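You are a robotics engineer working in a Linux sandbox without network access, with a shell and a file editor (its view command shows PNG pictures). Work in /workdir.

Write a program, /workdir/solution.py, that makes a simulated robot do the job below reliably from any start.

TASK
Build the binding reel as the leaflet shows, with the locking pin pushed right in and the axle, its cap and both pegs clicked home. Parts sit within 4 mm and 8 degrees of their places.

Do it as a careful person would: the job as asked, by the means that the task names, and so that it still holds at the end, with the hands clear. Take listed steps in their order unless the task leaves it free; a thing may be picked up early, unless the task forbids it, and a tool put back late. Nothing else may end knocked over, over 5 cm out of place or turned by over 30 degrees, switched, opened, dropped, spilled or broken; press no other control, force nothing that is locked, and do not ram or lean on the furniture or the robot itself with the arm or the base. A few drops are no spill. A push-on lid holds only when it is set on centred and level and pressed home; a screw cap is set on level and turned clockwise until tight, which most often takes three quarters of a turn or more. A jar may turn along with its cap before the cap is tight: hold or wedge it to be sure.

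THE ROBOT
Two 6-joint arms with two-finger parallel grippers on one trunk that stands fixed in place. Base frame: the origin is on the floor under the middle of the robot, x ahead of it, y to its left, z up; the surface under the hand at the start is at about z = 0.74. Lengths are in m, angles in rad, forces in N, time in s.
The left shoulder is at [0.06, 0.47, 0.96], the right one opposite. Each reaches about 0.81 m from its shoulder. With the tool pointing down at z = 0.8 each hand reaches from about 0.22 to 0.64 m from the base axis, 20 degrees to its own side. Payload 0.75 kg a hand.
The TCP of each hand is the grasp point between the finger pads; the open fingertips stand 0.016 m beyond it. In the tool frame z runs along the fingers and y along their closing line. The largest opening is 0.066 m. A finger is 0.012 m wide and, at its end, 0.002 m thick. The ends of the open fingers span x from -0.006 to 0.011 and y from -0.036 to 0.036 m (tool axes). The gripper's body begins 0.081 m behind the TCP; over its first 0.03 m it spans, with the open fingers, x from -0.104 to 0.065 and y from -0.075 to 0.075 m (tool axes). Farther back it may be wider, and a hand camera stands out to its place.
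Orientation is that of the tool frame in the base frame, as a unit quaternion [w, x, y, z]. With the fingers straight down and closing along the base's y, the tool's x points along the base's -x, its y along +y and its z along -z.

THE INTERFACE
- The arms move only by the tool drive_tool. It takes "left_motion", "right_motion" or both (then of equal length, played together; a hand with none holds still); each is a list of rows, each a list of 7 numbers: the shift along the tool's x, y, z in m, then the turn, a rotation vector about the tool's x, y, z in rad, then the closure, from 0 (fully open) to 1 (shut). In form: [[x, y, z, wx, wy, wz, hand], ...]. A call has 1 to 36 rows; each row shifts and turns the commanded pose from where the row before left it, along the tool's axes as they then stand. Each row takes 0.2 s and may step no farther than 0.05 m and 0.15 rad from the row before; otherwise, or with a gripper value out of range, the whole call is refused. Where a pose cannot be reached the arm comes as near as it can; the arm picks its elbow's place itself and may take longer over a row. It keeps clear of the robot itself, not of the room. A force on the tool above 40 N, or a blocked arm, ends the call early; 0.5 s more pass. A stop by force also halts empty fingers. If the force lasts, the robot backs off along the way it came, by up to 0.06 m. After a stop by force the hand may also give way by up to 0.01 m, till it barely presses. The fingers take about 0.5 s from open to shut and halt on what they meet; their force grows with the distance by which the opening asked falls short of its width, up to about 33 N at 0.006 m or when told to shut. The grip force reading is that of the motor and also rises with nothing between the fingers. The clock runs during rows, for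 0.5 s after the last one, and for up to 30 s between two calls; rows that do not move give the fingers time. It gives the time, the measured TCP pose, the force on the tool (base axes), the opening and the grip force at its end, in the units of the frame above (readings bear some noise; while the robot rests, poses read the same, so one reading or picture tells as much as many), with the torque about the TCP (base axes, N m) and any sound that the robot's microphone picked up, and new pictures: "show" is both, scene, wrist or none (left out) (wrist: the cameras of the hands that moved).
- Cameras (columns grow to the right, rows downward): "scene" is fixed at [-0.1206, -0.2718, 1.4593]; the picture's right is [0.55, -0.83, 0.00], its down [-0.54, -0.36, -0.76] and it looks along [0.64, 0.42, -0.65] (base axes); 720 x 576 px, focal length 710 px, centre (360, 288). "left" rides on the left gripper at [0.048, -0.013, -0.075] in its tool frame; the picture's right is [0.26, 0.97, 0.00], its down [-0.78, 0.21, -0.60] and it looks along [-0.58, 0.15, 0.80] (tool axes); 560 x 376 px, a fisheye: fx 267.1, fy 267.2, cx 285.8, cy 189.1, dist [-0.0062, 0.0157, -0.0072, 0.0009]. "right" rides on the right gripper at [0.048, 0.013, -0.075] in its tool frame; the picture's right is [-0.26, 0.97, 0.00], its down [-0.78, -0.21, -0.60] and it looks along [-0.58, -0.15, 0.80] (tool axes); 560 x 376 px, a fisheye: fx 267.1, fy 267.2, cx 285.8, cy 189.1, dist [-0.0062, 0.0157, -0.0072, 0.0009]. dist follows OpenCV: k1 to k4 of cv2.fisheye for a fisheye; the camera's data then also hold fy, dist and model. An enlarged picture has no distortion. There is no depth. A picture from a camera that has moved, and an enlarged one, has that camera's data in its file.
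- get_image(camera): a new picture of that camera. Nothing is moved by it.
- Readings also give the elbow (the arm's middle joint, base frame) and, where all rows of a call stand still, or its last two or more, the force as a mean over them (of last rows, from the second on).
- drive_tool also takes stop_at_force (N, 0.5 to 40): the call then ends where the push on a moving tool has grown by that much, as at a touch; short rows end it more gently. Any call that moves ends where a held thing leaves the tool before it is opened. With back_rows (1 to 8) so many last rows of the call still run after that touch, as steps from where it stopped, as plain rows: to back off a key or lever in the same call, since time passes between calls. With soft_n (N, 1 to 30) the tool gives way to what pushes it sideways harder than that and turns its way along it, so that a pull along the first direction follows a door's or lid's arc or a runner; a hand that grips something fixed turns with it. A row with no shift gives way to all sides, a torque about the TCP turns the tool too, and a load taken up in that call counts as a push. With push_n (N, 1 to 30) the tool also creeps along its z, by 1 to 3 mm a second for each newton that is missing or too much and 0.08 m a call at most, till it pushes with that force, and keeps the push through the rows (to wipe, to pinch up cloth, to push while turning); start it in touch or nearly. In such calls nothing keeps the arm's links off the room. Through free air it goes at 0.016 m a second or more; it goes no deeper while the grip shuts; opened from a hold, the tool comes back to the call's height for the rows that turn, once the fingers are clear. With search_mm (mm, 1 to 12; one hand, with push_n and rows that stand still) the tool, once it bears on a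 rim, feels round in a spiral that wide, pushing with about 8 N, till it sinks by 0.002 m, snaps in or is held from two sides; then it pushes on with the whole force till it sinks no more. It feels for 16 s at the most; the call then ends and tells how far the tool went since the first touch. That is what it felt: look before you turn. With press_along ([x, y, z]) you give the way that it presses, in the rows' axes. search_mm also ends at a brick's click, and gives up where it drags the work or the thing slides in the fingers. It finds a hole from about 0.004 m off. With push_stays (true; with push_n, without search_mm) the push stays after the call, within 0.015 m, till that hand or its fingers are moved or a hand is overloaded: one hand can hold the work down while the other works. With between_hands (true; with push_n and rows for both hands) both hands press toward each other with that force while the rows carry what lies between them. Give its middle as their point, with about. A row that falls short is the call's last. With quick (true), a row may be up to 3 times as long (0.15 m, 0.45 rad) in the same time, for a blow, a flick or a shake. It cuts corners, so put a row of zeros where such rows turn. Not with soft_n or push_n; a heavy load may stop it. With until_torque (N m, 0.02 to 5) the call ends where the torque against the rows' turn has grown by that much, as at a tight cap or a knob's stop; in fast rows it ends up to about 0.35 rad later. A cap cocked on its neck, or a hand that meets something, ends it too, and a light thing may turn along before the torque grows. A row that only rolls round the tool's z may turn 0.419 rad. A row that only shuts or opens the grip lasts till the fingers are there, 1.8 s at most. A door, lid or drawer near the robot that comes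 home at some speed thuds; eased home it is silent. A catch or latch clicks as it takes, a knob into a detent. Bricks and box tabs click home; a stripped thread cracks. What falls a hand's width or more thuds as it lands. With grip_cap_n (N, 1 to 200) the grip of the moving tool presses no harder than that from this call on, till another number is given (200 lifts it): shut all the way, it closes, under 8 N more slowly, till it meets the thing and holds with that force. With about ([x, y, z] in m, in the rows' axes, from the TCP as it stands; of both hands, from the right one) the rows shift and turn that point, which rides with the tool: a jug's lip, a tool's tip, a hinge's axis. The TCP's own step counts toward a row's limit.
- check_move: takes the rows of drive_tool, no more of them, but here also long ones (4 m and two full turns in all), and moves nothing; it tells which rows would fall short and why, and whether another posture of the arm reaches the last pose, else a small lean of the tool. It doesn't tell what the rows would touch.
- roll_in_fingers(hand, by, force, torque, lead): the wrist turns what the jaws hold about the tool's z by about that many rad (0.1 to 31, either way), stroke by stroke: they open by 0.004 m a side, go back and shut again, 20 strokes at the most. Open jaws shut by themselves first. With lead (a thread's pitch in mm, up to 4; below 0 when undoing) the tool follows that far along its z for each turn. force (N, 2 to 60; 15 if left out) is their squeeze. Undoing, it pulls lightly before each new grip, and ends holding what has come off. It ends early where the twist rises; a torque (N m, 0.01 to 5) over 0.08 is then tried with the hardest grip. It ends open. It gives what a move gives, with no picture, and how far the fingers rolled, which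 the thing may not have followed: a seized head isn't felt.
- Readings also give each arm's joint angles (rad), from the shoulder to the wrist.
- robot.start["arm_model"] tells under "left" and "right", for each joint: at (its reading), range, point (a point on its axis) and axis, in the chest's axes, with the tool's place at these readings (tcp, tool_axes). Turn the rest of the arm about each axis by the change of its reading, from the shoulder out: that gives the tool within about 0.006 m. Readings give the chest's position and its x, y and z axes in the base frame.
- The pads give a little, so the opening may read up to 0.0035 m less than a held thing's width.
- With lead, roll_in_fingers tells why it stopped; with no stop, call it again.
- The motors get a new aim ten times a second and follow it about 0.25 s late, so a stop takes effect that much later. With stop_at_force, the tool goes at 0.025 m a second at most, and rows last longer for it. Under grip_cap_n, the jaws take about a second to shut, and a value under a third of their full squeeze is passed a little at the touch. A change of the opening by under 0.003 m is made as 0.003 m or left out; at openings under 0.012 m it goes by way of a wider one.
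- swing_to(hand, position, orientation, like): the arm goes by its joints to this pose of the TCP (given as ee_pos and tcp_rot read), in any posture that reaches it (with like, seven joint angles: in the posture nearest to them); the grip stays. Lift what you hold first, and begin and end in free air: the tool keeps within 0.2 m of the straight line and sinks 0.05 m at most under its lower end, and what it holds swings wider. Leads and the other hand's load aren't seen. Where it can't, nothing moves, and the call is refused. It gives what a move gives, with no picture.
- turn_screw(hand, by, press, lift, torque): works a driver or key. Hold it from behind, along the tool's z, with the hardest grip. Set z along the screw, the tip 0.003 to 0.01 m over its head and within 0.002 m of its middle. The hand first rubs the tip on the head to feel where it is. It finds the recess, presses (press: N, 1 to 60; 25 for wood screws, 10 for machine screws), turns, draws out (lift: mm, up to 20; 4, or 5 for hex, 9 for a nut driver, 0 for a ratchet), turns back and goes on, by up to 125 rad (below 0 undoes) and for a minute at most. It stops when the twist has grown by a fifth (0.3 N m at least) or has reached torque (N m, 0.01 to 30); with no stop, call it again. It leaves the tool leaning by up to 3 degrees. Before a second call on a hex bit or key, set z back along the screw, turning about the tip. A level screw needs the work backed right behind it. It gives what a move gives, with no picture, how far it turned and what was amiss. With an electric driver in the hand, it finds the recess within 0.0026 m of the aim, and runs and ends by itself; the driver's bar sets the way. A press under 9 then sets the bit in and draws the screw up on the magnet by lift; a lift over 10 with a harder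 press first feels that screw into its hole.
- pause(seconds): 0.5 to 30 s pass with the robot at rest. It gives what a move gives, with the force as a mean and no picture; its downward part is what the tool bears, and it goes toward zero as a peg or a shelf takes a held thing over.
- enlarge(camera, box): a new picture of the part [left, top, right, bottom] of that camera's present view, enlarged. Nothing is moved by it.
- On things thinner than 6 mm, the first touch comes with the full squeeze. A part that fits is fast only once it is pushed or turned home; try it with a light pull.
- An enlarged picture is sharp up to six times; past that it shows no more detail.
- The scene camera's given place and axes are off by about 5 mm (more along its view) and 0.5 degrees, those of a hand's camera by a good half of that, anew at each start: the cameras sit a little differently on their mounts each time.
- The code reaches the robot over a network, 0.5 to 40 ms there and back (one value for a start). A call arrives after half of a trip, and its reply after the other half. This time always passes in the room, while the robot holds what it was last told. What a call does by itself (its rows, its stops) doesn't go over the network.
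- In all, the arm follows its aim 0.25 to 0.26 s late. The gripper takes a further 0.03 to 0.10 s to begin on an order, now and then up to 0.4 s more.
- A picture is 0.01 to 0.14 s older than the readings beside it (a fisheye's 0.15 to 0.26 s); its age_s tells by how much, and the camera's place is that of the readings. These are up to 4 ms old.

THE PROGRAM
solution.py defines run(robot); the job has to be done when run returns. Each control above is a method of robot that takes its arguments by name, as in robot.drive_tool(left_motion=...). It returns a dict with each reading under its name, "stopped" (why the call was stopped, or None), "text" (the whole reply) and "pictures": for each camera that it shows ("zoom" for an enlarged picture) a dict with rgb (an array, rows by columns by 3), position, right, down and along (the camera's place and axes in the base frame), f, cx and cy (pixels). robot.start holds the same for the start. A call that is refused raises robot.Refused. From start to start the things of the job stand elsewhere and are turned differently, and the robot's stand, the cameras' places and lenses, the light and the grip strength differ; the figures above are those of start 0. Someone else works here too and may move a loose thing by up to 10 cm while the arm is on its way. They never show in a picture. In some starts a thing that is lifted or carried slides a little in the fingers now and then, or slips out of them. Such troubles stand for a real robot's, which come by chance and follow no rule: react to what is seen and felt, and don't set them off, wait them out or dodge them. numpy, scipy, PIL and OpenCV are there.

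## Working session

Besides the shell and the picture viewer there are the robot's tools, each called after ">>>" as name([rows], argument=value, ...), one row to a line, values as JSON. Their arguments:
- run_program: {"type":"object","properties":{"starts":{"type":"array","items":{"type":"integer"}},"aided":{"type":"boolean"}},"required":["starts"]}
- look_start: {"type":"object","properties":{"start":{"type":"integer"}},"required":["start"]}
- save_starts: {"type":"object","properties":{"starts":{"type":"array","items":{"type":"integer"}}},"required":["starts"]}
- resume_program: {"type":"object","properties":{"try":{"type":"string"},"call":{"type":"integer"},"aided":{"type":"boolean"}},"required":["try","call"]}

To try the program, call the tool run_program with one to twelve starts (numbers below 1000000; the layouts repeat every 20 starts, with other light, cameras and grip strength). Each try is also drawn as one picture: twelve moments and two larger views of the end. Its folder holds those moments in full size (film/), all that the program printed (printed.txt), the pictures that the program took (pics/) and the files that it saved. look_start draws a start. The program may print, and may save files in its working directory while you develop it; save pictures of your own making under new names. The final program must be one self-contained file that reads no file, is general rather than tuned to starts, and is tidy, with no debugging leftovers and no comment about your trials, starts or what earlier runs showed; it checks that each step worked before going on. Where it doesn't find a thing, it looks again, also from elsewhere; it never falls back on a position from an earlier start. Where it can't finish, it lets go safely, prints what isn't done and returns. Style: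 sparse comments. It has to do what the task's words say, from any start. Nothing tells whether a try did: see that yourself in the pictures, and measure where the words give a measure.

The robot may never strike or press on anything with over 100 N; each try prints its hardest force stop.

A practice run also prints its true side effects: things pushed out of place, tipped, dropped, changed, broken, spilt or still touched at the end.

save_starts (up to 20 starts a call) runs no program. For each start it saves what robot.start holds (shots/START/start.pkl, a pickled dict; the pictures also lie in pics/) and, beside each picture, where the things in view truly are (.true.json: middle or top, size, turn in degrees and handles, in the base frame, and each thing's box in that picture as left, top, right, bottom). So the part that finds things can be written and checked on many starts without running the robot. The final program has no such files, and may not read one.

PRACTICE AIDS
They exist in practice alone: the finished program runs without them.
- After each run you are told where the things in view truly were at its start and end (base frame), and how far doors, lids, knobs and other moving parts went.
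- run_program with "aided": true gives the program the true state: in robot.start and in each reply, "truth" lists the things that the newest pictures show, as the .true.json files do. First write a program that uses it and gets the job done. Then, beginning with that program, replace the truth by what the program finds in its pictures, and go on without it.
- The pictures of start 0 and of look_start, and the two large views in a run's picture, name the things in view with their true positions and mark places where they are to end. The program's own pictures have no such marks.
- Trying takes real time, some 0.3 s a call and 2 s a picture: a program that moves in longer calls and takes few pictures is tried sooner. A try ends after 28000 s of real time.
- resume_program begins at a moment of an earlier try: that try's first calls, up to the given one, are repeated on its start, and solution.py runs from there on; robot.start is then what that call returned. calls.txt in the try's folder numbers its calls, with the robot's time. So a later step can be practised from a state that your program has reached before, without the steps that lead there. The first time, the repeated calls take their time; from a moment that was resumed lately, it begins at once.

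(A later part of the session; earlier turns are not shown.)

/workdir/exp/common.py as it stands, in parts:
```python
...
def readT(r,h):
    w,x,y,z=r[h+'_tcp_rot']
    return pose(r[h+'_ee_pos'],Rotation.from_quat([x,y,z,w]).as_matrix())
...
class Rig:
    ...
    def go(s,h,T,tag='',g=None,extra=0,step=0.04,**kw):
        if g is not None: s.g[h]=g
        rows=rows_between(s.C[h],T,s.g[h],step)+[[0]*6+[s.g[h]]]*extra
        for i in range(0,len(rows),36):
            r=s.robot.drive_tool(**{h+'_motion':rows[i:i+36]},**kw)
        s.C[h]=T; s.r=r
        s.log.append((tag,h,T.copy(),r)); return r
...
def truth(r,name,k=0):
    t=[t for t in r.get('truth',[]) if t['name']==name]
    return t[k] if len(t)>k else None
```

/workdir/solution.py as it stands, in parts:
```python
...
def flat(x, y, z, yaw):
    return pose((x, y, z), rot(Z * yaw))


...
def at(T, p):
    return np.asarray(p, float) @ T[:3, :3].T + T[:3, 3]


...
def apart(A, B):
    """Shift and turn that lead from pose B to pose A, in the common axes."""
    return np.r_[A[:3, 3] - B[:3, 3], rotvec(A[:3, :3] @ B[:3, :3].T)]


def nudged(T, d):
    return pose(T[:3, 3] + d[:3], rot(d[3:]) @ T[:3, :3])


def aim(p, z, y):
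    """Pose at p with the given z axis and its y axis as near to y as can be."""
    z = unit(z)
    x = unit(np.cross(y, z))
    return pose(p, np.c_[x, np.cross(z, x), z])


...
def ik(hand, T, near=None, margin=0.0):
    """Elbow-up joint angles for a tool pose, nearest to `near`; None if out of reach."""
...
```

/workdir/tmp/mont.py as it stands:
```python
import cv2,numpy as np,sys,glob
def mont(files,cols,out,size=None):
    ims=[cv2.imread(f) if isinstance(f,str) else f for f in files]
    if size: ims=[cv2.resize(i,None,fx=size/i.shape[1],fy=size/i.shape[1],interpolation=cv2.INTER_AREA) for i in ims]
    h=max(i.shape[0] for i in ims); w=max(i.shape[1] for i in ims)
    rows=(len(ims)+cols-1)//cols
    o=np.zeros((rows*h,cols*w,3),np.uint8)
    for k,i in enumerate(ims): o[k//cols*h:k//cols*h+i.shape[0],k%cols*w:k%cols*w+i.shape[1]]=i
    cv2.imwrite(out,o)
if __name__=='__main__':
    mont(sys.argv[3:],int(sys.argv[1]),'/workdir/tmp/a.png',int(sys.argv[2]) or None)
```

View /workdir/tmp/a.png

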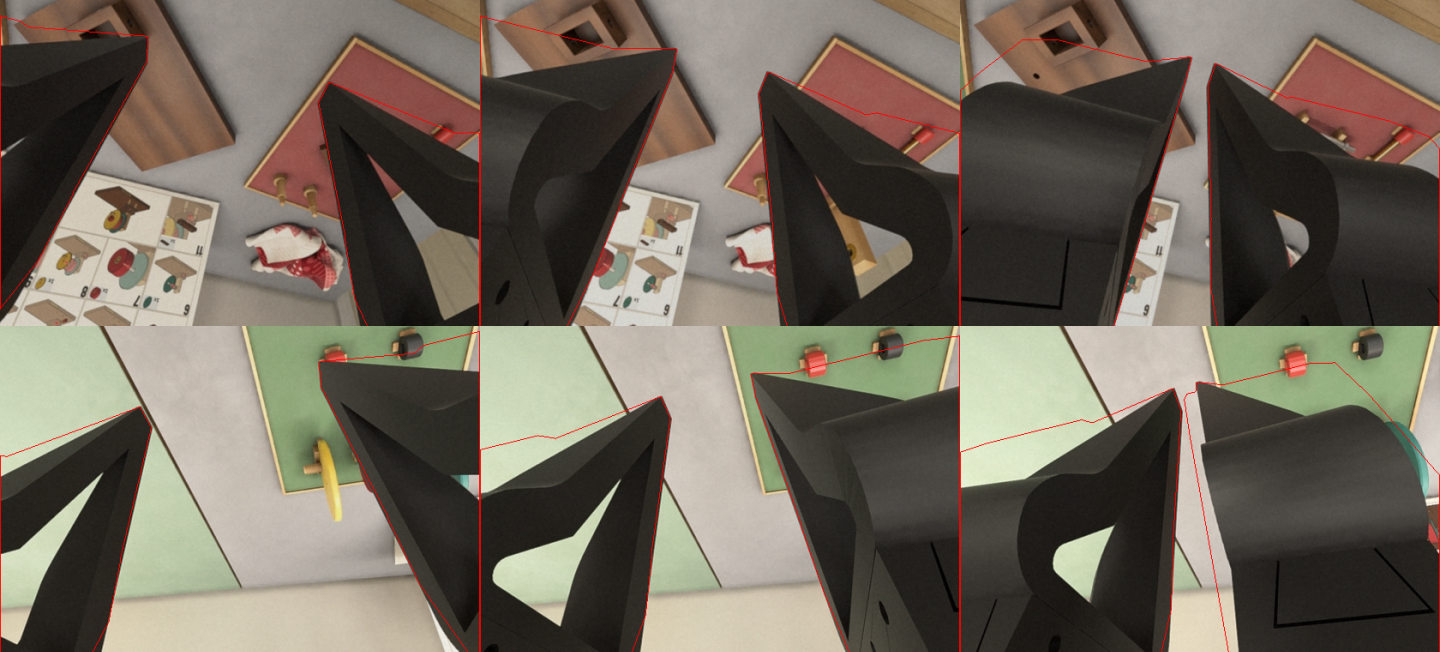

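```bash
cd /workdir && ls && wc -l src/*.py exp/*.py tmp/*.py
```

```text
exp
pics
runs
shots
solution.py
src
start0
tmp
   16 src/colours.py
  119 src/kin.py
   77 src/parts.py
   98 src/shapes.py
  166 src/vision.py
   38 exp/common.py
   32 exp/e1.py
   16 exp/e2.py
   36 exp/e3.py
   14 exp/e4.py
   35 tmp/dims.py
   18 tmp/f1.py
   11 tmp/f2.py
   27 tmp/f3.py
   22 tmp/f4.py
   33 tmp/f5.py
   19 tmp/f6.py
   25 tmp/f7.py
   29 tmp/f8.py
   13 tmp/f9.py
   22 tmp/lib.py
   40 tmp/models.py
   11 tmp/mont.py
  917 total
```

```bash
cd /workdir && cat src/kin.py src/shapes.py src/colours.py
```

```text
from functools import lru_cache

import numpy as np
import cv2
from scipy.spatial import ConvexHull
from scipy.spatial.transform import Rotation

X, Y, Z = np.eye(3)


def rot(v):
    return cv2.Rodrigues(np.asarray(v, float).reshape(3))[0]


def rotvec(R):
    return Rotation.from_matrix(R).as_rotvec()


def unit(v):
    v = np.asarray(v, float)
    return v / (np.linalg.norm(v, axis=-1, keepdims=True) + 1e-12)


def pose(p=(0, 0, 0), R=None):
    T = np.eye(4)
    T[:3, 3] = p
    if R is not None:
        T[:3, :3] = R
    return T


def flat(x, y, z, yaw):
    return pose((x, y, z), rot(Z * yaw))


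def inv(T):
    return pose(-T[:3, :3].T @ T[:3, 3], T[:3, :3].T)


def at(T, p):
    return np.asarray(p, float) @ T[:3, :3].T + T[:3, 3]


def yaw_of(T):
    return np.arctan2(T[1, 0], T[0, 0])


def wrap(a):
    return (a + np.pi) % (2 * np.pi) - np.pi


def apart(A, B):
    """Shift and turn that lead from pose B to pose A, in the common axes."""
    return np.r_[A[:3, 3] - B[:3, 3], rotvec(A[:3, :3] @ B[:3, :3].T)]


def nudged(T, d):
    return pose(T[:3, 3] + d[:3], rot(d[3:]) @ T[:3, :3])


def aim(p, z, y):
    """Pose at p with the given z axis and its y axis as near to y as can be."""
    z = unit(z)
    x = unit(np.cross(y, z))
    return pose(p, np.c_[x, np.cross(z, x), z])


UPPER, BEND, FORE, WRIST = 0.30585, 0.19595, 0.3, 0.1997
SIDE = {"left": 1, "right": -1}
LOW = np.array([-3.05, -1.81, 0.04, -3.05, -1.83, -3.05])
HIGH = np.array([3.05, 1.22, 3.10, 3.05, 2.19, 3.05])


def shoulder(hand):
    return np.array([0.06, 0.47 * SIDE[hand], 0.96])


def chain(hand, q):
    """Tool pose, joint points and joint axes at these six joint angles."""
    s, o = SIDE[hand], shoulder(hand)
    R1 = rot(-s * q[0] * Z)
    elbow = o + R1 @ rot(Y * (q[1] + BEND)) @ Z * UPPER
    R3 = R1 @ rot(Y * (q[1] + q[2]))
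    wrist = elbow + R3[:, 2] * FORE
    R4 = R3 @ rot(-s * q[3] * Z)
    R5 = R4 @ rot(Y * q[4])
    R6 = R5 @ rot(-s * q[5] * Z)
    axes = np.array([-s * Z, R1[:, 1], R1[:, 1], -s * R3[:, 2], R4[:, 1], -s * R5[:, 2]])
    return pose(wrist + R5[:, 2] * WRIST, R6), np.array([o, o, elbow, wrist, wrist, wrist]), axes


def fk(hand, q):
    return chain(hand, q)[0]


def jacobian(hand, q):
    T, points, axes = chain(hand, q)
    return np.c_[np.cross(axes, T[:3, 3] - points), axes].T


def ik(hand, T, near=None, margin=0.0):
    """Elbow-up joint angles for a tool pose, nearest to `near`; None if out of reach."""
    s = SIDE[hand]
    w = T[:3, 3] - T[:3, 2] * WRIST - shoulder(hand)
    r, d = np.hypot(w[0], w[1]), np.linalg.norm(w)
    if not 0.1 < d < UPPER + FORE - 0.0005 - margin:
        return None
    q1 = -s * np.arctan2(w[1], w[0])
    upper = np.arctan2(r, w[2]) - np.arccos((UPPER ** 2 + d * d - FORE ** 2) / (2 * UPPER * d))
    fore = np.arctan2(r - UPPER * np.sin(upper), w[2] - UPPER * np.cos(upper)) % (2 * np.pi)
    M = (rot(-s * q1 * Z) @ rot(Y * fore)).T @ T[:3, :3]
    best = None
    for k in (1, -1):
        q = np.array([q1, upper - BEND, fore - upper + BEND, -s * np.arctan2(k * M[1, 2], k * M[0, 2]),
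                      k * np.arccos(np.clip(M[2, 2], -1, 1)), -s * np.arctan2(k * M[2, 1], -k * M[2, 0])])
        cost = abs(q[3]) if near is None else np.abs(q - near).max()
        if (q > LOW).all() and (q < HIGH).all() and (best is None or cost < best[0]):
            best = cost, q
    return None if best is None else best[1]


class Shape:
    """Convex solids that hide things, and the lines, rings and tubes that show as edges."""

    def __init__(self):
        self.solids, self.lines, self.rings, self.tubes = [], [], [], []

    def hull(self, points, colour):
        points = np.asarray(points, float)
        planes = np.unique(ConvexHull(points).equations.round(6), axis=0)
        self.solids.append((planes, colour, points))
        return self

    def path(self, points, weight=1.0, hole=False):
        points = np.asarray(points, float)
        self.lines += [(a, b, weight, hole) for a, b in zip(points[:-1], points[1:])]
        return self

    def frame(self, x, y, z, weight=1.0, hole=False):
        return self.path([(x[i], y[j], z) for i, j in ((0, 0), (1, 0), (1, 1), (0, 1), (0, 0))], weight, hole)

    def box(self, x, y, z, colour, foot=1.0, top=1.0, sides=1.0):
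        self.hull([(a, b, c) for a in x for b in y for c in z], colour)
        self.frame(x, y, z[1], top).frame(x, y, z[0], foot)
        for a in x:
            for b in y:
                self.path([(a, b, z[0]), (a, b, z[1])], sides)
        return self

    def ring(self, centre, axis, radius, weight=1.0, hole=False):
        u = unit(np.cross(axis, X if abs(axis[0]) < 0.9 else Y))
        self.rings.append((np.asarray(centre, float), u * radius, np.cross(axis, u) * radius, weight, hole))
        return self

    def bore(self, centre, axis, radius, weight=1.0):
        return self.ring(centre, axis, radius, weight, True)

    def rod(self, z, radius, colour, bevel=(0, 0), ends=(1.0, 1.0), centre=(0, 0)):
        """A cylinder along z with bevelled ends; `ends` weighs the edges at either end."""
        c = np.r_[centre, 0.0]
        profile = [(z[0], radius - bevel[0]), (z[0] + bevel[0], radius), (z[1] - bevel[1], radius),
                   (z[1], radius - bevel[1])]
        a = np.linspace(0, 2 * np.pi, 32 if radius > 0.02 else 16, endpoint=False)
        self.hull([c + (r * np.cos(t), r * np.sin(t), h) for h, r in set(profile) for t in a], colour)
        for (h, r), weight in dict(zip(profile, np.repeat(ends, 2))).items():
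            self.ring(c + Z * h, Z, r, weight)
        self.tubes.append((c, profile[1][0], profile[2][0], radius))
        return self

    def corners(self):
        return np.vstack([s[2] for s in self.solids])

    def edges(self, eye, step):
        """Points on the edges as seen from `eye`: place, direction, weight, hole flag, edge number."""
        lines = list(self.lines)
        for c, z0, z1, radius in self.tubes:
            e = (eye - c)[:2]
            d = np.hypot(*e)
            if d > 1.2 * radius:
                for k in (1, -1):
                    a = np.arctan2(e[1], e[0]) + k * np.arccos(radius / d)
                    p = c + radius * np.array([np.cos(a), np.sin(a), 0])
                    lines.append((p + Z * z0, p + Z * z1, 1.0, False))
        out = []
        for a, b, weight, hole in lines:
            n = int(np.clip(np.linalg.norm(b - a) / step, 2, 150))
            t = (np.arange(n)[:, None] + 0.75) / (n + 0.5)
            out.append(np.c_[a + t * (b - a), np.tile(np.r_[unit(b - a), weight, hole, len(out)], (n, 1))])
        for c, u, v, weight, hole in self.rings:
            n = int(np.clip(2 * np.pi * np.linalg.norm(u) / step, 12, 240))
            t = np.arange(n)[:, None] * 2 * np.pi / n
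            out.append(np.c_[c + np.cos(t) * u + np.sin(t) * v, unit(np.cos(t) * v - np.sin(t) * u),
                             np.tile([weight, hole, len(out)], (n, 1))])
        out = np.vstack(out)
        out = out[out[:, 6] > 0]
        return out[:, :3], out[:, 3:6], out[:, 6], out[:, 7] > 0, out[:, 8].astype(int)

    def first_hit(self, eye, rays):
        """Distance along each ray to the shape (inf if missed) and the colour that it meets."""
        best, colour = np.full(len(rays), np.inf), np.zeros(len(rays), int)
        for planes, c, points in self.solids:
            middle = points.mean(0)
            off = np.linalg.norm(np.cross(rays, middle - eye), axis=1)
            i = np.flatnonzero(off < np.linalg.norm(points - middle, axis=1).max())
            if not len(i):
                continue
            slope = rays[i] @ planes[:, :3].T
            t = -(planes[:, :3] @ eye + planes[:, 3]) / np.where(np.abs(slope) < 1e-9, 1e-9, slope)
            enter = np.where(slope < -1e-9, t, -np.inf).max(1)
            leave = np.where(slope > -1e-9, t, np.inf).min(1)
            hit = (enter < leave) & (leave > 0) & (enter < best[i])
            best[i[hit]], colour[i[hit]] = enter[hit], c
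        return best, colour

    def clearance(self, points):
        """A lower bound on each point's distance from the shape, below 0 inside."""
        return np.min([(points @ p[:, :3].T + p[:, 3]).max(1) for p, _, _ in self.solids], axis=0)


# Hue range in degrees and least saturation; steel mirrors its surroundings and has no colour.
ANY, WOOD, WALNUT, TEAL, YELLOW, RED, BRASS, GREEN, PINK, BLACK = range(10)
COLOURS = {WOOD: (24, 42, 0.25), WALNUT: (5, 36, 0.1), TEAL: (150, 195, 0.2), YELLOW: (38, 58, 0.45),
           RED: (-14, 13, 0.5), BRASS: (20, 62, 0.35), GREEN: (80, 145, 0.13), PINK: (-20, 12, 0.22)}


def looks_like(rgb, colour):
    """From 0 to 1, how well each pixel has that colour."""
    hsv = cv2.cvtColor(np.clip(rgb, 0, None).astype(np.float32) / 255, cv2.COLOR_RGB2HSV)
    hue, sat, value = (hsv[..., 0] + 60) % 360 - 60, hsv[..., 1], hsv[..., 2]
    if colour == BLACK:
        return np.clip((0.5 - value) / 0.1, 0, 1) * np.clip((0.09 - sat * value) / 0.04, 0, 1)
    low, high, least = COLOURS[colour]
    return np.clip(np.minimum(hue - low, high - hue) / 5 + 1, 0, 1) * np.clip((sat - least) / 0.08 + 1, 0, 1)
```

```bash
cd /workdir && cat src/vision.py src/parts.py exp/common.py tmp/lib.py
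```

```text
class Picture:
    def __init__(self, data, white=(1, 1, 1)):
        self.rgb = np.asarray(data["rgb"], np.float32)[..., :3] / np.asarray(white, np.float32)
        self.tone = np.log(self.rgb + 25)
        self.size = np.array(self.rgb.shape[1::-1])
        self.f = np.array([data["f"], data.get("fy", data["f"])])
        self.centre = np.array([data["cx"], data["cy"]]) - 0.5
        self.dist = np.asarray(data["dist"]) if data.get("model") == "fisheye" else None
        u, _, v = np.linalg.svd(np.c_[data["right"], data["down"], data["along"]])
        self.pose = pose(data["position"], u @ v)

    def project(self, p):
        if self.dist is None:
            return p[..., :2] / np.maximum(p[..., 2:], 1e-4) * self.f + self.centre
        r = np.linalg.norm(p[..., :2], axis=-1, keepdims=True) + 1e-9
        a = np.minimum(np.arctan2(r, p[..., 2:]), 1.7)
        return p[..., :2] / r * a * np.polyval(np.r_[self.dist[::-1], 1], a * a) * self.f + self.centre

    def rays(self, px):
        m = (np.asarray(px, float) - self.centre) / self.f
        if self.dist is None:
            return unit(np.concatenate([m, np.ones_like(m[..., :1])], -1))
        r = np.linalg.norm(m, axis=-1, keepdims=True) + 1e-9
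        a = r
        for _ in range(5):
            a = r / np.polyval(np.r_[self.dist[::-1], 1], a * a)
        return np.concatenate([m / r * np.sin(a), np.cos(a)], -1)

    def shows(self, px, margin=3):
        ok = ((px > margin) & (px < self.size - 1 - margin)).all(-1)
        if self.dist is not None:
            ok &= np.linalg.norm(px - self.centre, axis=-1) < 0.5 * self.size[0] - margin
        return ok

    def sample(self, image, px):
        px = px.astype(np.float32)
        return cv2.remap(image, px[..., 0], px[..., 1], cv2.INTER_LINEAR, borderMode=cv2.BORDER_REPLICATE)


def visible_edges(pic, shape, M, others, spacing=4.0):
    """The edge points of a shape at pose M (camera frame) that neither it nor the others hide."""
    eye = inv(M)[:3, 3]
    middle = shape.corners().mean(0)
    p, d, weight, hole, edge = shape.edges(eye, spacing * max(np.linalg.norm(eye - middle), 0.05) / pic.f[0])
    c = at(M, p)
    px = pic.project(c)
    along = (pic.project(at(M, p + 1e-4 * d)) - px) / 1e-4
    depth = np.linalg.norm(c, axis=1)
    keep = (c[:, 2] > 0.01) & pic.shows(px) & (np.linalg.norm(along, axis=1) > 0.12 * pic.f[0] / depth)
    p, weight, hole, edge, c, px, along, depth = (a[keep] for a in (p, weight, hole, edge, c, px, along, depth))
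    along = unit(along)
    normal = along[:, ::-1] * (1, -1)
    n = len(p)
    rays = np.vstack([unit(c), pic.rays(px - 2.5 * normal), pic.rays(px + 2.5 * normal)])
    near, colour = shape.first_hit(eye, rays @ M[:3, :3])
    keep = near[:n] > depth - 0.0008
    for other, N in others:
        t = other.first_hit(inv(N)[:3, 3], rays @ N[:3, :3])[0].reshape(3, n)
        keep &= (t[0] > depth - 0.0008) & (t[1:] > depth - 0.004).all(0)
    colour = colour[n:].reshape(2, n).T
    colour[hole] = 0
    grad = np.stack([(normal * (pic.project(c + 1e-5 * a) - px)).sum(1) / 1e-5 for a in M[:3, :3].T], 1)
    J = np.c_[grad, np.cross(p, grad)]
    return {k: v[keep] for k, v in dict(p=p, px=px, normal=normal, along=along, J=J, weight=weight,
                                        colour=colour, edge=edge).items()}


def edge_peaks(pic, e, reach, count=6):
    """For each edge point, offsets and strengths of the likeliest picture edges across it."""
    s = np.arange(-reach - 3, reach + 4)
    line = e["px"][:, None] + s[None, :, None] * e["normal"][:, None]
    a, b, c = (pic.sample(pic.tone, line + k * e["along"][:, None]) for k in (-1.2, 0, 1.2))
    tone = (a + b + c) / 3
    across = np.linalg.norm(tone[:, 2:] - tone[:, :-2], axis=2)
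    skew = np.linalg.norm((c - a)[:, :-2] + (c - a)[:, 1:-1] + (c - a)[:, 2:], axis=2) / 3.6
    lo, g, hi = across[:, 1:-3], across[:, 2:-2], across[:, 3:-1]
    offset = s[3:-3] + 0.5 * (lo - hi) / np.minimum(lo - 2 * g + hi, -1e-6)
    strength = ((g > lo) & (g >= hi) & (g > 0.03)) * g * g / (g * g + 0.1 ** 2)
    strength = strength / (1 + (skew[:, 2:-2] / (0.45 * g + 1e-6)) ** 4) * pic.shows(line[:, 3:-3])
    rgb = np.exp(tone) - 25
    for side, part in enumerate((slice(1, -5), slice(5, -1))):
        for colour in set(e["colour"][:, side]) - {0}:
            i = e["colour"][:, side] == colour
            strength[i] *= 0.05 + 0.95 * looks_like(rgb[i, part], colour)
    best = np.argsort(-strength, axis=1)[:, :count]
    return np.take_along_axis(offset, best, 1), np.take_along_axis(strength, best, 1)


def settle(J, offset, strength, weight, prior, mean, starts, widths):
    """From each start, the pose step that best lays the model's edges on picture edges."""
    x = starts
    outer = (J[:, :, None] * J[:, None, :]).reshape(len(J), 36)
    for width in widths:
        gap = offset - (x @ J.T)[..., None]
        like = strength * np.exp(-0.5 * np.minimum((gap / np.reshape(width, (-1, 1))) ** 2, 60))
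        total = like.sum(2) + 0.12
        w = like.sum(2) / total * weight / width ** 2
        pull = (like * offset).sum(2) / total * weight / width ** 2
        H = (w @ outer).reshape(-1, 6, 6)
        x = np.linalg.solve(H + prior, (pull @ J + prior @ mean)[..., None])[..., 0]
    gain = (np.log((like.max(2) + 0.12) / 0.12) * weight).sum(1)
    return x, gain - 0.5 * np.einsum("ki,ij,kj->k", x - mean, prior, x - mean), H, like.max(2)


def step_of(M, N):
    D = inv(M) @ N
    return np.r_[D[:3, 3], rotvec(D[:3, :3])]


def stepped(M, x):
    return M @ pose(x[:3], rot(x[3:]))


def fit(pics, shape, M0, cov, others=(), tries=40):
    """Fit a shape's pose in the camera frame to the edges in pictures taken from one place.

    Returns the pose, the information that the edges give, the share of edges found, and their number.
    """
    rng = np.random.default_rng(0)
    prior, root = np.linalg.inv(cov), np.linalg.cholesky(cov)
    M = M0
    for stage in range(3):
        found = []
        for pic in pics:
            e = visible_edges(pic, shape, M, others, 5.0 if stage == 0 else 3.0)
            if len(e["p"]) < 4:
                continue
            spread = np.linalg.norm(e["J"] @ root, axis=1)
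            reach = int(np.clip(3 * np.percentile(spread, 80), 6, 70)) if stage == 0 else 10 - 3 * stage
            members = np.bincount(e["edge"])[e["edge"]]
            found.append((e["J"], *edge_peaks(pic, e, reach, 6 if stage == 0 else 3), e["weight"], spread, members))
        if sum(len(f[0]) for f in found) < 12:
            return M0, np.zeros((6, 6)), 0.0, 0
        J, offset, strength, weight, spread, members = map(np.concatenate, zip(*found))
        trust = weight / np.sqrt(members)
        mean = step_of(M, M0)
        if stage == 0:
            x = np.vstack([np.zeros(6), rng.normal(size=(tries - 1, 6)) @ root.T * 1.2])
            x, score = settle(J, offset, strength, trust, prior, mean, x,
                              [np.hypot(k * np.minimum(spread, 40), 1.3) for k in (0.4, 0.3, 0.2, 0.12, 0.06, 0.03, 0)])[:2]
            x = x[np.argsort(-score)[:1]]
            x = np.vstack([x, x + rng.normal(size=(tries // 2, 6)) @ root.T * min(0.5, 3 / np.median(spread))])
            widths = (1.6, 1.3, 1.0, 1.0, 0.8)
        else:
            x, widths = np.zeros((1, 6)), (1.3, 1.0, 0.8, 0.8) if stage == 1 else (0.8, 0.6, 0.6)
        x, score, H, like = settle(J, offset, strength, trust, prior, mean, x, widths)
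        best = np.argmax(score)
        M = stepped(M, x[best])
    return M, H[best], float(np.average(like[best] > 0.15, weights=weight)), len(J)


def adjoint(T):
    R, p = T[:3, :3], T[:3, 3]
    return np.block([[R, np.cross(p, R.T).T], [np.zeros((3, 3)), R]])


def doubt(shift, turn):
    """A pose's covariance from spreads in mm and degrees, one value or one for each axis."""
    return np.diag(np.r_[np.broadcast_to(shift, 3) / 1000, np.radians(np.broadcast_to(turn, 3))] ** 2)


def carried(cov, T):
    A = adjoint(T)
    return A @ cov @ A.T


TABLE, TRAY, DECK = 0.74, 0.748, 0.022
SOCKET = np.array([-0.08, 0.022, DECK])
PEG_HOLES = np.array([[-0.05, -0.062, DECK], [0.002, -0.062, DECK]])
PIN_HEIGHT, AXLE_HEIGHT = 0.015, 0.1
TIP = np.array([0.0037, 0.0, 0.0164])


def span(middle, half):
    return middle - half, middle + half


def base_shape():
    x, y, _ = SOCKET
    s = Shape().box(span(0, 0.13), span(0, 0.085), (0.002, DECK), WALNUT, foot=0.4)
    s.box(span(x, 0.0237), span(y, 0.0317), (DECK, 0.0517), WALNUT, foot=0.3, sides=0.6)
    s.frame(span(x, 0.0124), span(y, 0.0205), 0.0517, hole=True)
    for k in (1, -1):
        s.bore((x, y + k * 0.0317, DECK + PIN_HEIGHT), Y, 0.005, 0.4)
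    for hole in PEG_HOLES:
        s.bore(hole, Z, 0.0042)
    return s


def post_shape():
    s = Shape().box(span(0, 0.0119), span(0, 0.0199), (0, 0.12), WOOD)
    return s.bore((0.0122, 0, AXLE_HEIGHT), X, 0.013).bore((0.0122, 0, AXLE_HEIGHT), X, 0.0054, 0.6)


def wheel(radius, half, colour, bevel, mouth):
    s = Shape().rod(span(0, half), radius, colour, (bevel, bevel))
    return s.bore(Z * half, Z, mouth).bore(-Z * half, Z, mouth)


def peg_shape():
    s = Shape().rod((0.014, 0.042), 0.007, WOOD).rod((0, 0.014), 0.004, WOOD, (0.0015, 0), (1, 0))
    return s.rod((0.042, 0.056), 0.004, WOOD, (0, 0.0015), (0, 1))


def bar_shape():
    s = Shape().box(span(0, 0.0379), span(0, 0.0108), (0, 0.0119), WALNUT, foot=0.5)
    return s.bore((0.026, 0, 0.0119), Z, 0.0046).bore((-0.026, 0, 0.0119), Z, 0.0046)


SHAPES = {
    "base": base_shape(),
    "post": post_shape(),
    "pin": Shape().rod((0, 0.068), 0.004, BRASS, (0.0015, 0), (1, 0)).rod((0.068, 0.086), 0.009, RED, (0, 0.002)),
    "axle": Shape().rod((0, 0.104), 0.005, ANY, (0.0015, 0.0015)).rod((0.016, 0.0205), 0.008, ANY),
    "spacer": wheel(0.013, 0.008, BLACK, 0.0008, 0.007),
    "plain disc": wheel(0.055, 0.004, TEAL, 0.0015, 0.007),
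    "roll": wheel(0.0377, 0.016, RED, 0, 0.013),
    "crank disc": wheel(0.055, 0.004, YELLOW, 0.0015, 0.007),
    "cap": Shape().rod((0, 0.018), 0.0137, RED, (0.001, 0.001)).rod((0.018, 0.02), 0.0075, RED, ends=(0, 0.5))
                  .bore((0, 0, 0), Z, 0.0067),
    "first peg": peg_shape(),
    "second peg": peg_shape(),
    "bar": bar_shape(),
}


@lru_cache(64)
def finger_shape(gap):
    s = Shape()
    for k in (1, -1):
        def spot(x, y, z):
            return TIP[0] + x / 1000, k * (gap / 2 + y / 1000 + 0.1 * (TIP[2] - z / 1000)), z / 1000
        s.hull([spot(x, y, 16.4) for x in (-4.8, 4.8) for y in (0.2, 1.2)]
               + [spot(x, y, -30) for x in (-21, 19.7) for y in (0.2, 14)], BLACK)
        s.hull([spot(x, y, z) for x, z in KNUCKLE for y in (0, 19)], BLACK)
        s.path([spot(-21.6, 0, -30), spot(-5, 0, 16.4), spot(5, 0, 16.4), spot(20, 0, -30)])
        s.path([spot(4.4, 0, -30), spot(-1.35, 0, -1.25), spot(-11.6, 0, -30)], hole=True)
    return s


KNUCKLE = ((-21, -30), (20, -30), (25, -35), (27.5, -42), (26.5, -49), (21, -56), (18, -81), (-21, -81), (-27, -44))
import pickle, os, time
def readT(r,h):
    w,x,y,z=r[h+'_tcp_rot']
    return pose(r[h+'_ee_pos'],Rotation.from_quat([x,y,z,w]).as_matrix())
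def rows_between(A,B,g,step=0.04,turn=0.12):
    d=apart(B,A); n=int(max(1,np.ceil(np.linalg.norm(d[:3])/step),np.ceil(np.linalg.norm(d[3:])/turn)))
    out=[];P=A
    for i in range(1,n+1):
        Q=nudged(A,d*i/n); D=inv(P)@Q
        out.append([*map(float,D[:3,3]),*map(float,rotvec(D[:3,:3])),g]);P=Q
    return out
class Rig:
    def __init__(s,robot):
        s.robot=robot; s.C={h:readT(robot.start,h) for h in SIDE}; s.g={h:0. for h in SIDE}; s.log=[]; s.r=robot.start
    def go(s,h,T,tag='',g=None,extra=0,step=0.04,**kw):
        if g is not None: s.g[h]=g
        rows=rows_between(s.C[h],T,s.g[h],step)+[[0]*6+[s.g[h]]]*extra
        for i in range(0,len(rows),36):
            r=s.robot.drive_tool(**{h+'_motion':rows[i:i+36]},**kw)
        s.C[h]=T; s.r=r
        s.log.append((tag,h,T.copy(),r)); return r
    def pic(s,cam,tag='',box=None):
        r=s.robot.get_image(camera=cam) if box is None else s.robot.enlarge(camera=cam,box=[int(b) for b in box])
        s.log.append((tag,cam,s.r,r)); return r
    def save(s): pickle.dump(s.log,open('log.pkl','wb'))
def campose(d):
    u,_,v=np.linalg.svd(np.c_[d['right'],d['down'],d['along']]); return pose(d['position'],u@v)
def zoom_at(g,cam,p,rad,tag):
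    d=g.robot.start['pictures'][cam]; pic=Picture(d)
    C=pic.pose if cam=='scene' else readT(g.r,cam)@inv(readT(g.robot.start,cam))@pic.pose
    c=at(inv(C),p); px=pic.project(c); h=max(rad/np.linalg.norm(c)*pic.f[0],48 if cam=='scene' else 44)
    if not pic.shows(px): print('not in view',tag); return
    w=h*(1.25 if cam=='scene' else 1)
    b=np.clip([px[0]-w,px[1]-h,px[0]+w,px[1]+h],0,np.tile(pic.size,2))
    return g.pic(cam,tag,b)
def truth(r,name,k=0):
    t=[t for t in r.get('truth',[]) if t['name']==name]
    return t[k] if len(t)>k else None
import os,json,glob,pickle,sys,time
for f in os.environ.get('MODS','kin shapes colours vision parts').split():
    if os.path.exists(f'/workdir/src/{f}.py'): exec(compile(open(f'/workdir/src/{f}.py').read(),f,'exec'))
sys.path.insert(0,'/workdir/tmp')
from mont import mont
np.set_printoptions(suppress=True,linewidth=200,precision=2)
def loadpic(png):
    d=json.load(open(png[:-4]+'.json')); d['rgb']=cv2.imread(png)[...,::-1]; return Picture(d)
def draw(pic,items,scale=1,others=(),im=None):
    if im is None: im=cv2.resize(np.clip(pic.rgb,0,255).astype(np.uint8)[...,::-1],None,fx=scale,fy=scale,interpolation=cv2.INTER_CUBIC)
    for k,(shape,M) in enumerate(items):
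        e=visible_edges(pic,shape,M,[o for j,o in enumerate(items) if j!=k]+list(others),4.0)
        if not len(e['p']): continue
        o,s=edge_peaks(pic,e,3,1)
        for p,oo,ss in zip(e['px'],o[:,0],s[:,0]):
            q=np.round((p+0.5)*scale-0.5).astype(int)
            im[max(q[1],0):q[1]+1+(scale>1),max(q[0],0):q[0]+1+(scale>1)]=(0,255,0) if abs(oo)<1 and ss>.15 else (255,0,255)
    return im
def hitz(pic,px,z,C=None):
    C=pic.pose if C is None else C
    r=pic.rays(px)@C[:3,:3].T
    return C[:3,3]+r*((z-C[2,3])/r[...,2:])
```

View /workdir/start0/pics/000_scene.png

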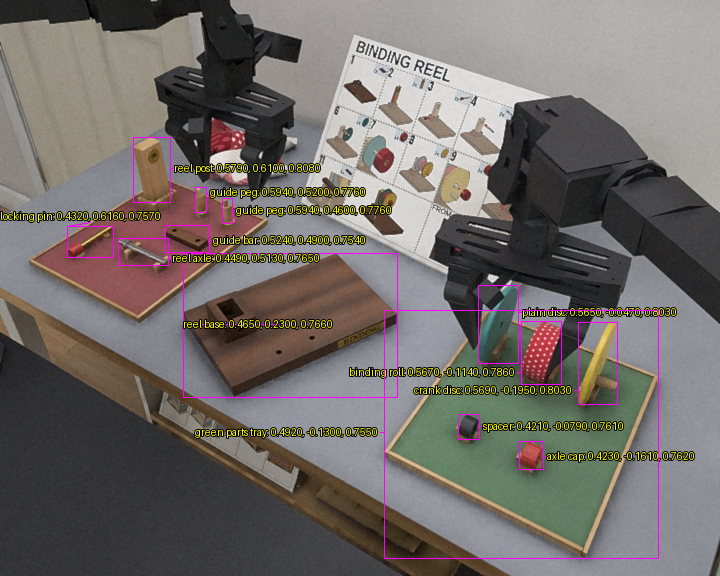

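```bash
cd /workdir && cat > exp/e6.py <<'EOF'
def run(robot):
    np.set_printoptions(suppress=True,precision=3,linewidth=200)
    g=Rig(robot); h='left'
    b=truth(robot.start,'reel base'); print(b)
    yaw=np.radians(b['yaw']); B=flat(b['centre'][0],b['centre'][1],TABLE,yaw)
    s=at(B,SOCKET+Z*0.022)
    def grip(B,dz=0,k=1):
        return aim(at(B,SOCKET+Z*(0.024+dz)),-Z,B[:3,0]*k)
    for k in (1,-1): print(k,ik(h,grip(B,0,k)),ik(h,grip(B@flat(0,0,0,-1.6),0,k)))
    k=min((1,-1),key=lambda k:abs(ik(h,grip(B@flat(0,0,0,-.8),0,k))[5]))
    r=g.go(h,grip(B,0.1,k),show='wrist')
    r=g.go(h,grip(B,0.004,k),show='both',step=0.02)
    r=g.go(h,grip(B,0.004,k),g=1.0,extra=3,show='both'); print(r['text'][:600])
    for i in range(1,9):
        T=grip(B@flat(0,0,0,-0.2*i),0.004,k)
        r=g.go(h,T,show='scene' if i%4==0 else 'none')
        print(i,apart(readT(r,h),T)*[1e3,1e3,1e3,57,57,57],r['left_contact_force'],r['left_moment'],r['left_finger_gap'],r['stopped'],truth(r,'reel base'))
    for dz in (0.005,0.01,0.015,0.02,0.03,0.04,0.02,0.0):
        r=g.go(h,nudged(T,np.r_[0,0,dz,0,0,0]),show='scene' if dz==0.04 else 'none',extra=2)
        print(dz,apart(readT(r,h),T)*[1e3,1e3,1e3,57,57,57],r['left_contact_force'],r['left_moment'],r['stopped'],truth(r,'reel base') if dz==0.04 else '')
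    g.go(h,T,g=0.0,extra=3); g.go(h,nudged(T,np.r_[0,0,.15,0,0,0]),show='scene')
EOF
cat src/{kin,shapes,colours,vision,parts}.py exp/common.py exp/e6.py > solution.py
```

```text
(no output)
```

>>> run_program(starts=[0], aided=true)

```text
start 0: the program ran to its end; ended at 25 s after 21 calls; force stops 0; side effects: none; picture: runs/008_start0/film.png
truly, at the start (base frame, m): reel base middle [0.465, 0.23, 0.766], turned -24.0 degrees; reel post middle [0.579, 0.61, 0.808], turned -96.0 degrees; locking pin middle [0.432, 0.616, 0.757], turned -90.0 degrees; spacer middle [0.421, -0.079, 0.761], turned -161.0 degrees; plain disc middle [0.565, -0.047, 0.803], turned -164.0 degrees; binding roll middle [0.567, -0.114, 0.786], turned -161.0 degrees; crank disc middle [0.569, -0.195, 0.803], turned 92.0 degrees; guide bar middle [0.524, 0.49, 0.754], turned -90.0 degrees; reel axle middle [0.449, 0.513, 0.765], turned -91.0 degrees; axle cap middle [0.423, -0.161, 0.762], turned 95.0 degrees; guide peg middle [0.594, 0.52, 0.776], turned -90.0 degrees; guide peg middle [0.594, 0.46, 0.776], turned -90.0 degrees; green parts tray middle [0.492, -0.13, 0.755], turned -89.0 degrees
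truly, at the end (base frame, m): reel base middle [0.48, 0.222, 0.766], turned -100.0 degrees; reel post middle [0.579, 0.61, 0.808], turned -96.0 degrees; locking pin middle [0.432, 0.616, 0.757], turned -90.0 degrees; spacer middle [0.421, -0.079, 0.761], turned -161.0 degrees; plain disc middle [0.565, -0.047, 0.803], turned -164.0 degrees; binding roll middle [0.567, -0.114, 0.786], turned -161.0 degrees; crank disc middle [0.569, -0.195, 0.803], turned 92.0 degrees; guide bar middle [0.524, 0.49, 0.754], turned -90.0 degrees; reel axle middle [0.449, 0.513, 0.765], turned -91.0 degrees; axle cap middle [0.423, -0.161, 0.762], turned 95.0 degrees; guide peg middle [0.594, 0.52, 0.776], turned -90.0 degrees; guide peg middle [0.594, 0.46, 0.776], turned -90.0 degrees; binding reel leaflet middle [0.795, 0.184, 0.873], turned -97.0 degrees; red parts tray middle [0.494, 0.541, 0.754], turned -90.0 degrees; green parts tray middle [0.492, -0.13, 0.755], turned -89.0 degrees; quilt top middle [0.781, 0.617, 0.759], its own corners [[0.859, 0.708, 0.742], [0.738, 0.677, 0.766], [0.825, 0.553, 0.766], [0.915, 0.558, 0.741]], 26% lying open
657  1.3   -0.717  0.575  4.182] [-8.0, 0.6, 3.5] [-0.3, -0.11, 0.65] 0.0507 None {'name': 'reel base', 'centre': [0.474, 0.236, 0.766], 'size': [0.26, 0.17, 0.052], 'yaw': -31.0, 'tilt': 0, 'foot_top_z': [0.74, 0.792]}
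3 [-4.088 -0.757  0.7   -0.499  0.926  6.41 ] [-4.9, 1.9, 0.4] [-0.37, -0.42, 0.82] 0.052 None {'name': 'reel base', 'centre': [0.483, 0.239, 0.766], 'size': [0.26, 0.17, 0.052], 'yaw': -37.0, 'tilt': 0, 'foot_top_z': [0.74, 0.792]}
4 [-1.476  2.92  -0.2   -0.364  0.746  8.145] [-2.4, 1.5, 0.4] [-0.42, -0.28, 0.98] 0.053 None {'name': 'reel base', 'centre': [0.492, 0.24, 0.766], 'size': [0.26, 0.17, 0.052], 'yaw': -44.0, 'tilt': 0, 'foot_top_z': [0.74, 0.792]}
5 [-0.34   8.492  0.4   -0.507  0.648  9.886] [-0.9, 3.3, -3.6] [-0.36, -0.08, 1.24] 0.0544 None {'name': 'reel base', 'centre': [0.5, 0.241, 0.766], 'size': [0.26, 0.17, 0.052], 'yaw': -52.0, 'tilt': 0, 'foot_top_z': [0.74, 0.792]}
6 [ 1.38  12.55   0.7   -0.559  0.47  10.496] [-0.1, 3.6, -3.9] [-0.22, -0.13, 1.26] 0.0558 None {'name': 'reel base', 'centre': [0.505, 0.239, 0.766], 'size': [0.26, 0.17, 0.052], 'yaw': -60.0, 'tilt': 0, 'foot_top_z': [0.74, 0.792]}
7 [ 1.83  15.551  0.6   -0.51   0.524 11.519] [-5.0, 4.2, 4.2] [-0.39, 0.01, 1.44] 0.0575 None {'name': 'reel base', 'centre': [0.508, 0.234, 0.766], 'size': [0.26, 0.17, 0.052], 'yaw': -68.0, 'tilt': 0, 'foot_top_z': [0.74, 0.792]}
8 [ 4.513 19.229  0.6   -0.617  0.375 12.17 ] [-2.0, 2.0, 0.7] [0.06, -0.13, 1.36] 0.0585 None {'name': 'reel base', 'centre': [0.511, 0.229, 0.766], 'size': [0.26, 0.17, 0.052], 'yaw': -77.0, 'tilt': 0, 'foot_top_z': [0.74, 0.792]}
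0.005 [ 4.013 14.529  1.4   -0.592  0.486  9.751] [0.6, 2.2, -3.5] [-0.22, -0.23, 1.16] None 
0.01 [ 2.913 13.629  1.8   -0.404  0.794  9.187] [4.7, 1.8, 0.7] [-0.36, -0.1, 1.24] None 
0.015 [ 1.013 13.129  2.2   -0.303  1.24   8.832] [6.3, 0.4, -1.7] [-0.31, -0.16, 1.07] None 
0.02 [-1.087 12.929  3.1   -0.065  1.771  8.251] [7.2, 1.1, -3.4] [-0.31, -0.04, 1.01] None 
0.03 [-4.587 12.129  7.4    0.36   2.609  7.219] [5.6, -1.4, -10.6] [-0.04, -0.23, 0.87] None 
0.04 [-7.887  6.929 13.8    0.573  3.029  4.893] [3.2, -1.7, -13.1] [0.07, -0.24, 0.64] None {'name': 'reel base', 'centre': [0.476, 0.225, 0.77], 'size': [0.26, 0.17, 0.052], 'yaw': -96.0, 'tilt': 2, 'foot_top_z': [0.739, 0.801]}
0.02 [-1.087  2.329 13.3   -0.267  0.88   4.558] [3.7, -2.9, -8.2] [0.06, 0.08, 0.68] None 
0.0 [ 1.713  2.229  8.3   -0.531  0.238  4.558] [-6.0, 3.4, 11.3] [0.16, 0.22, 0.71] None
```

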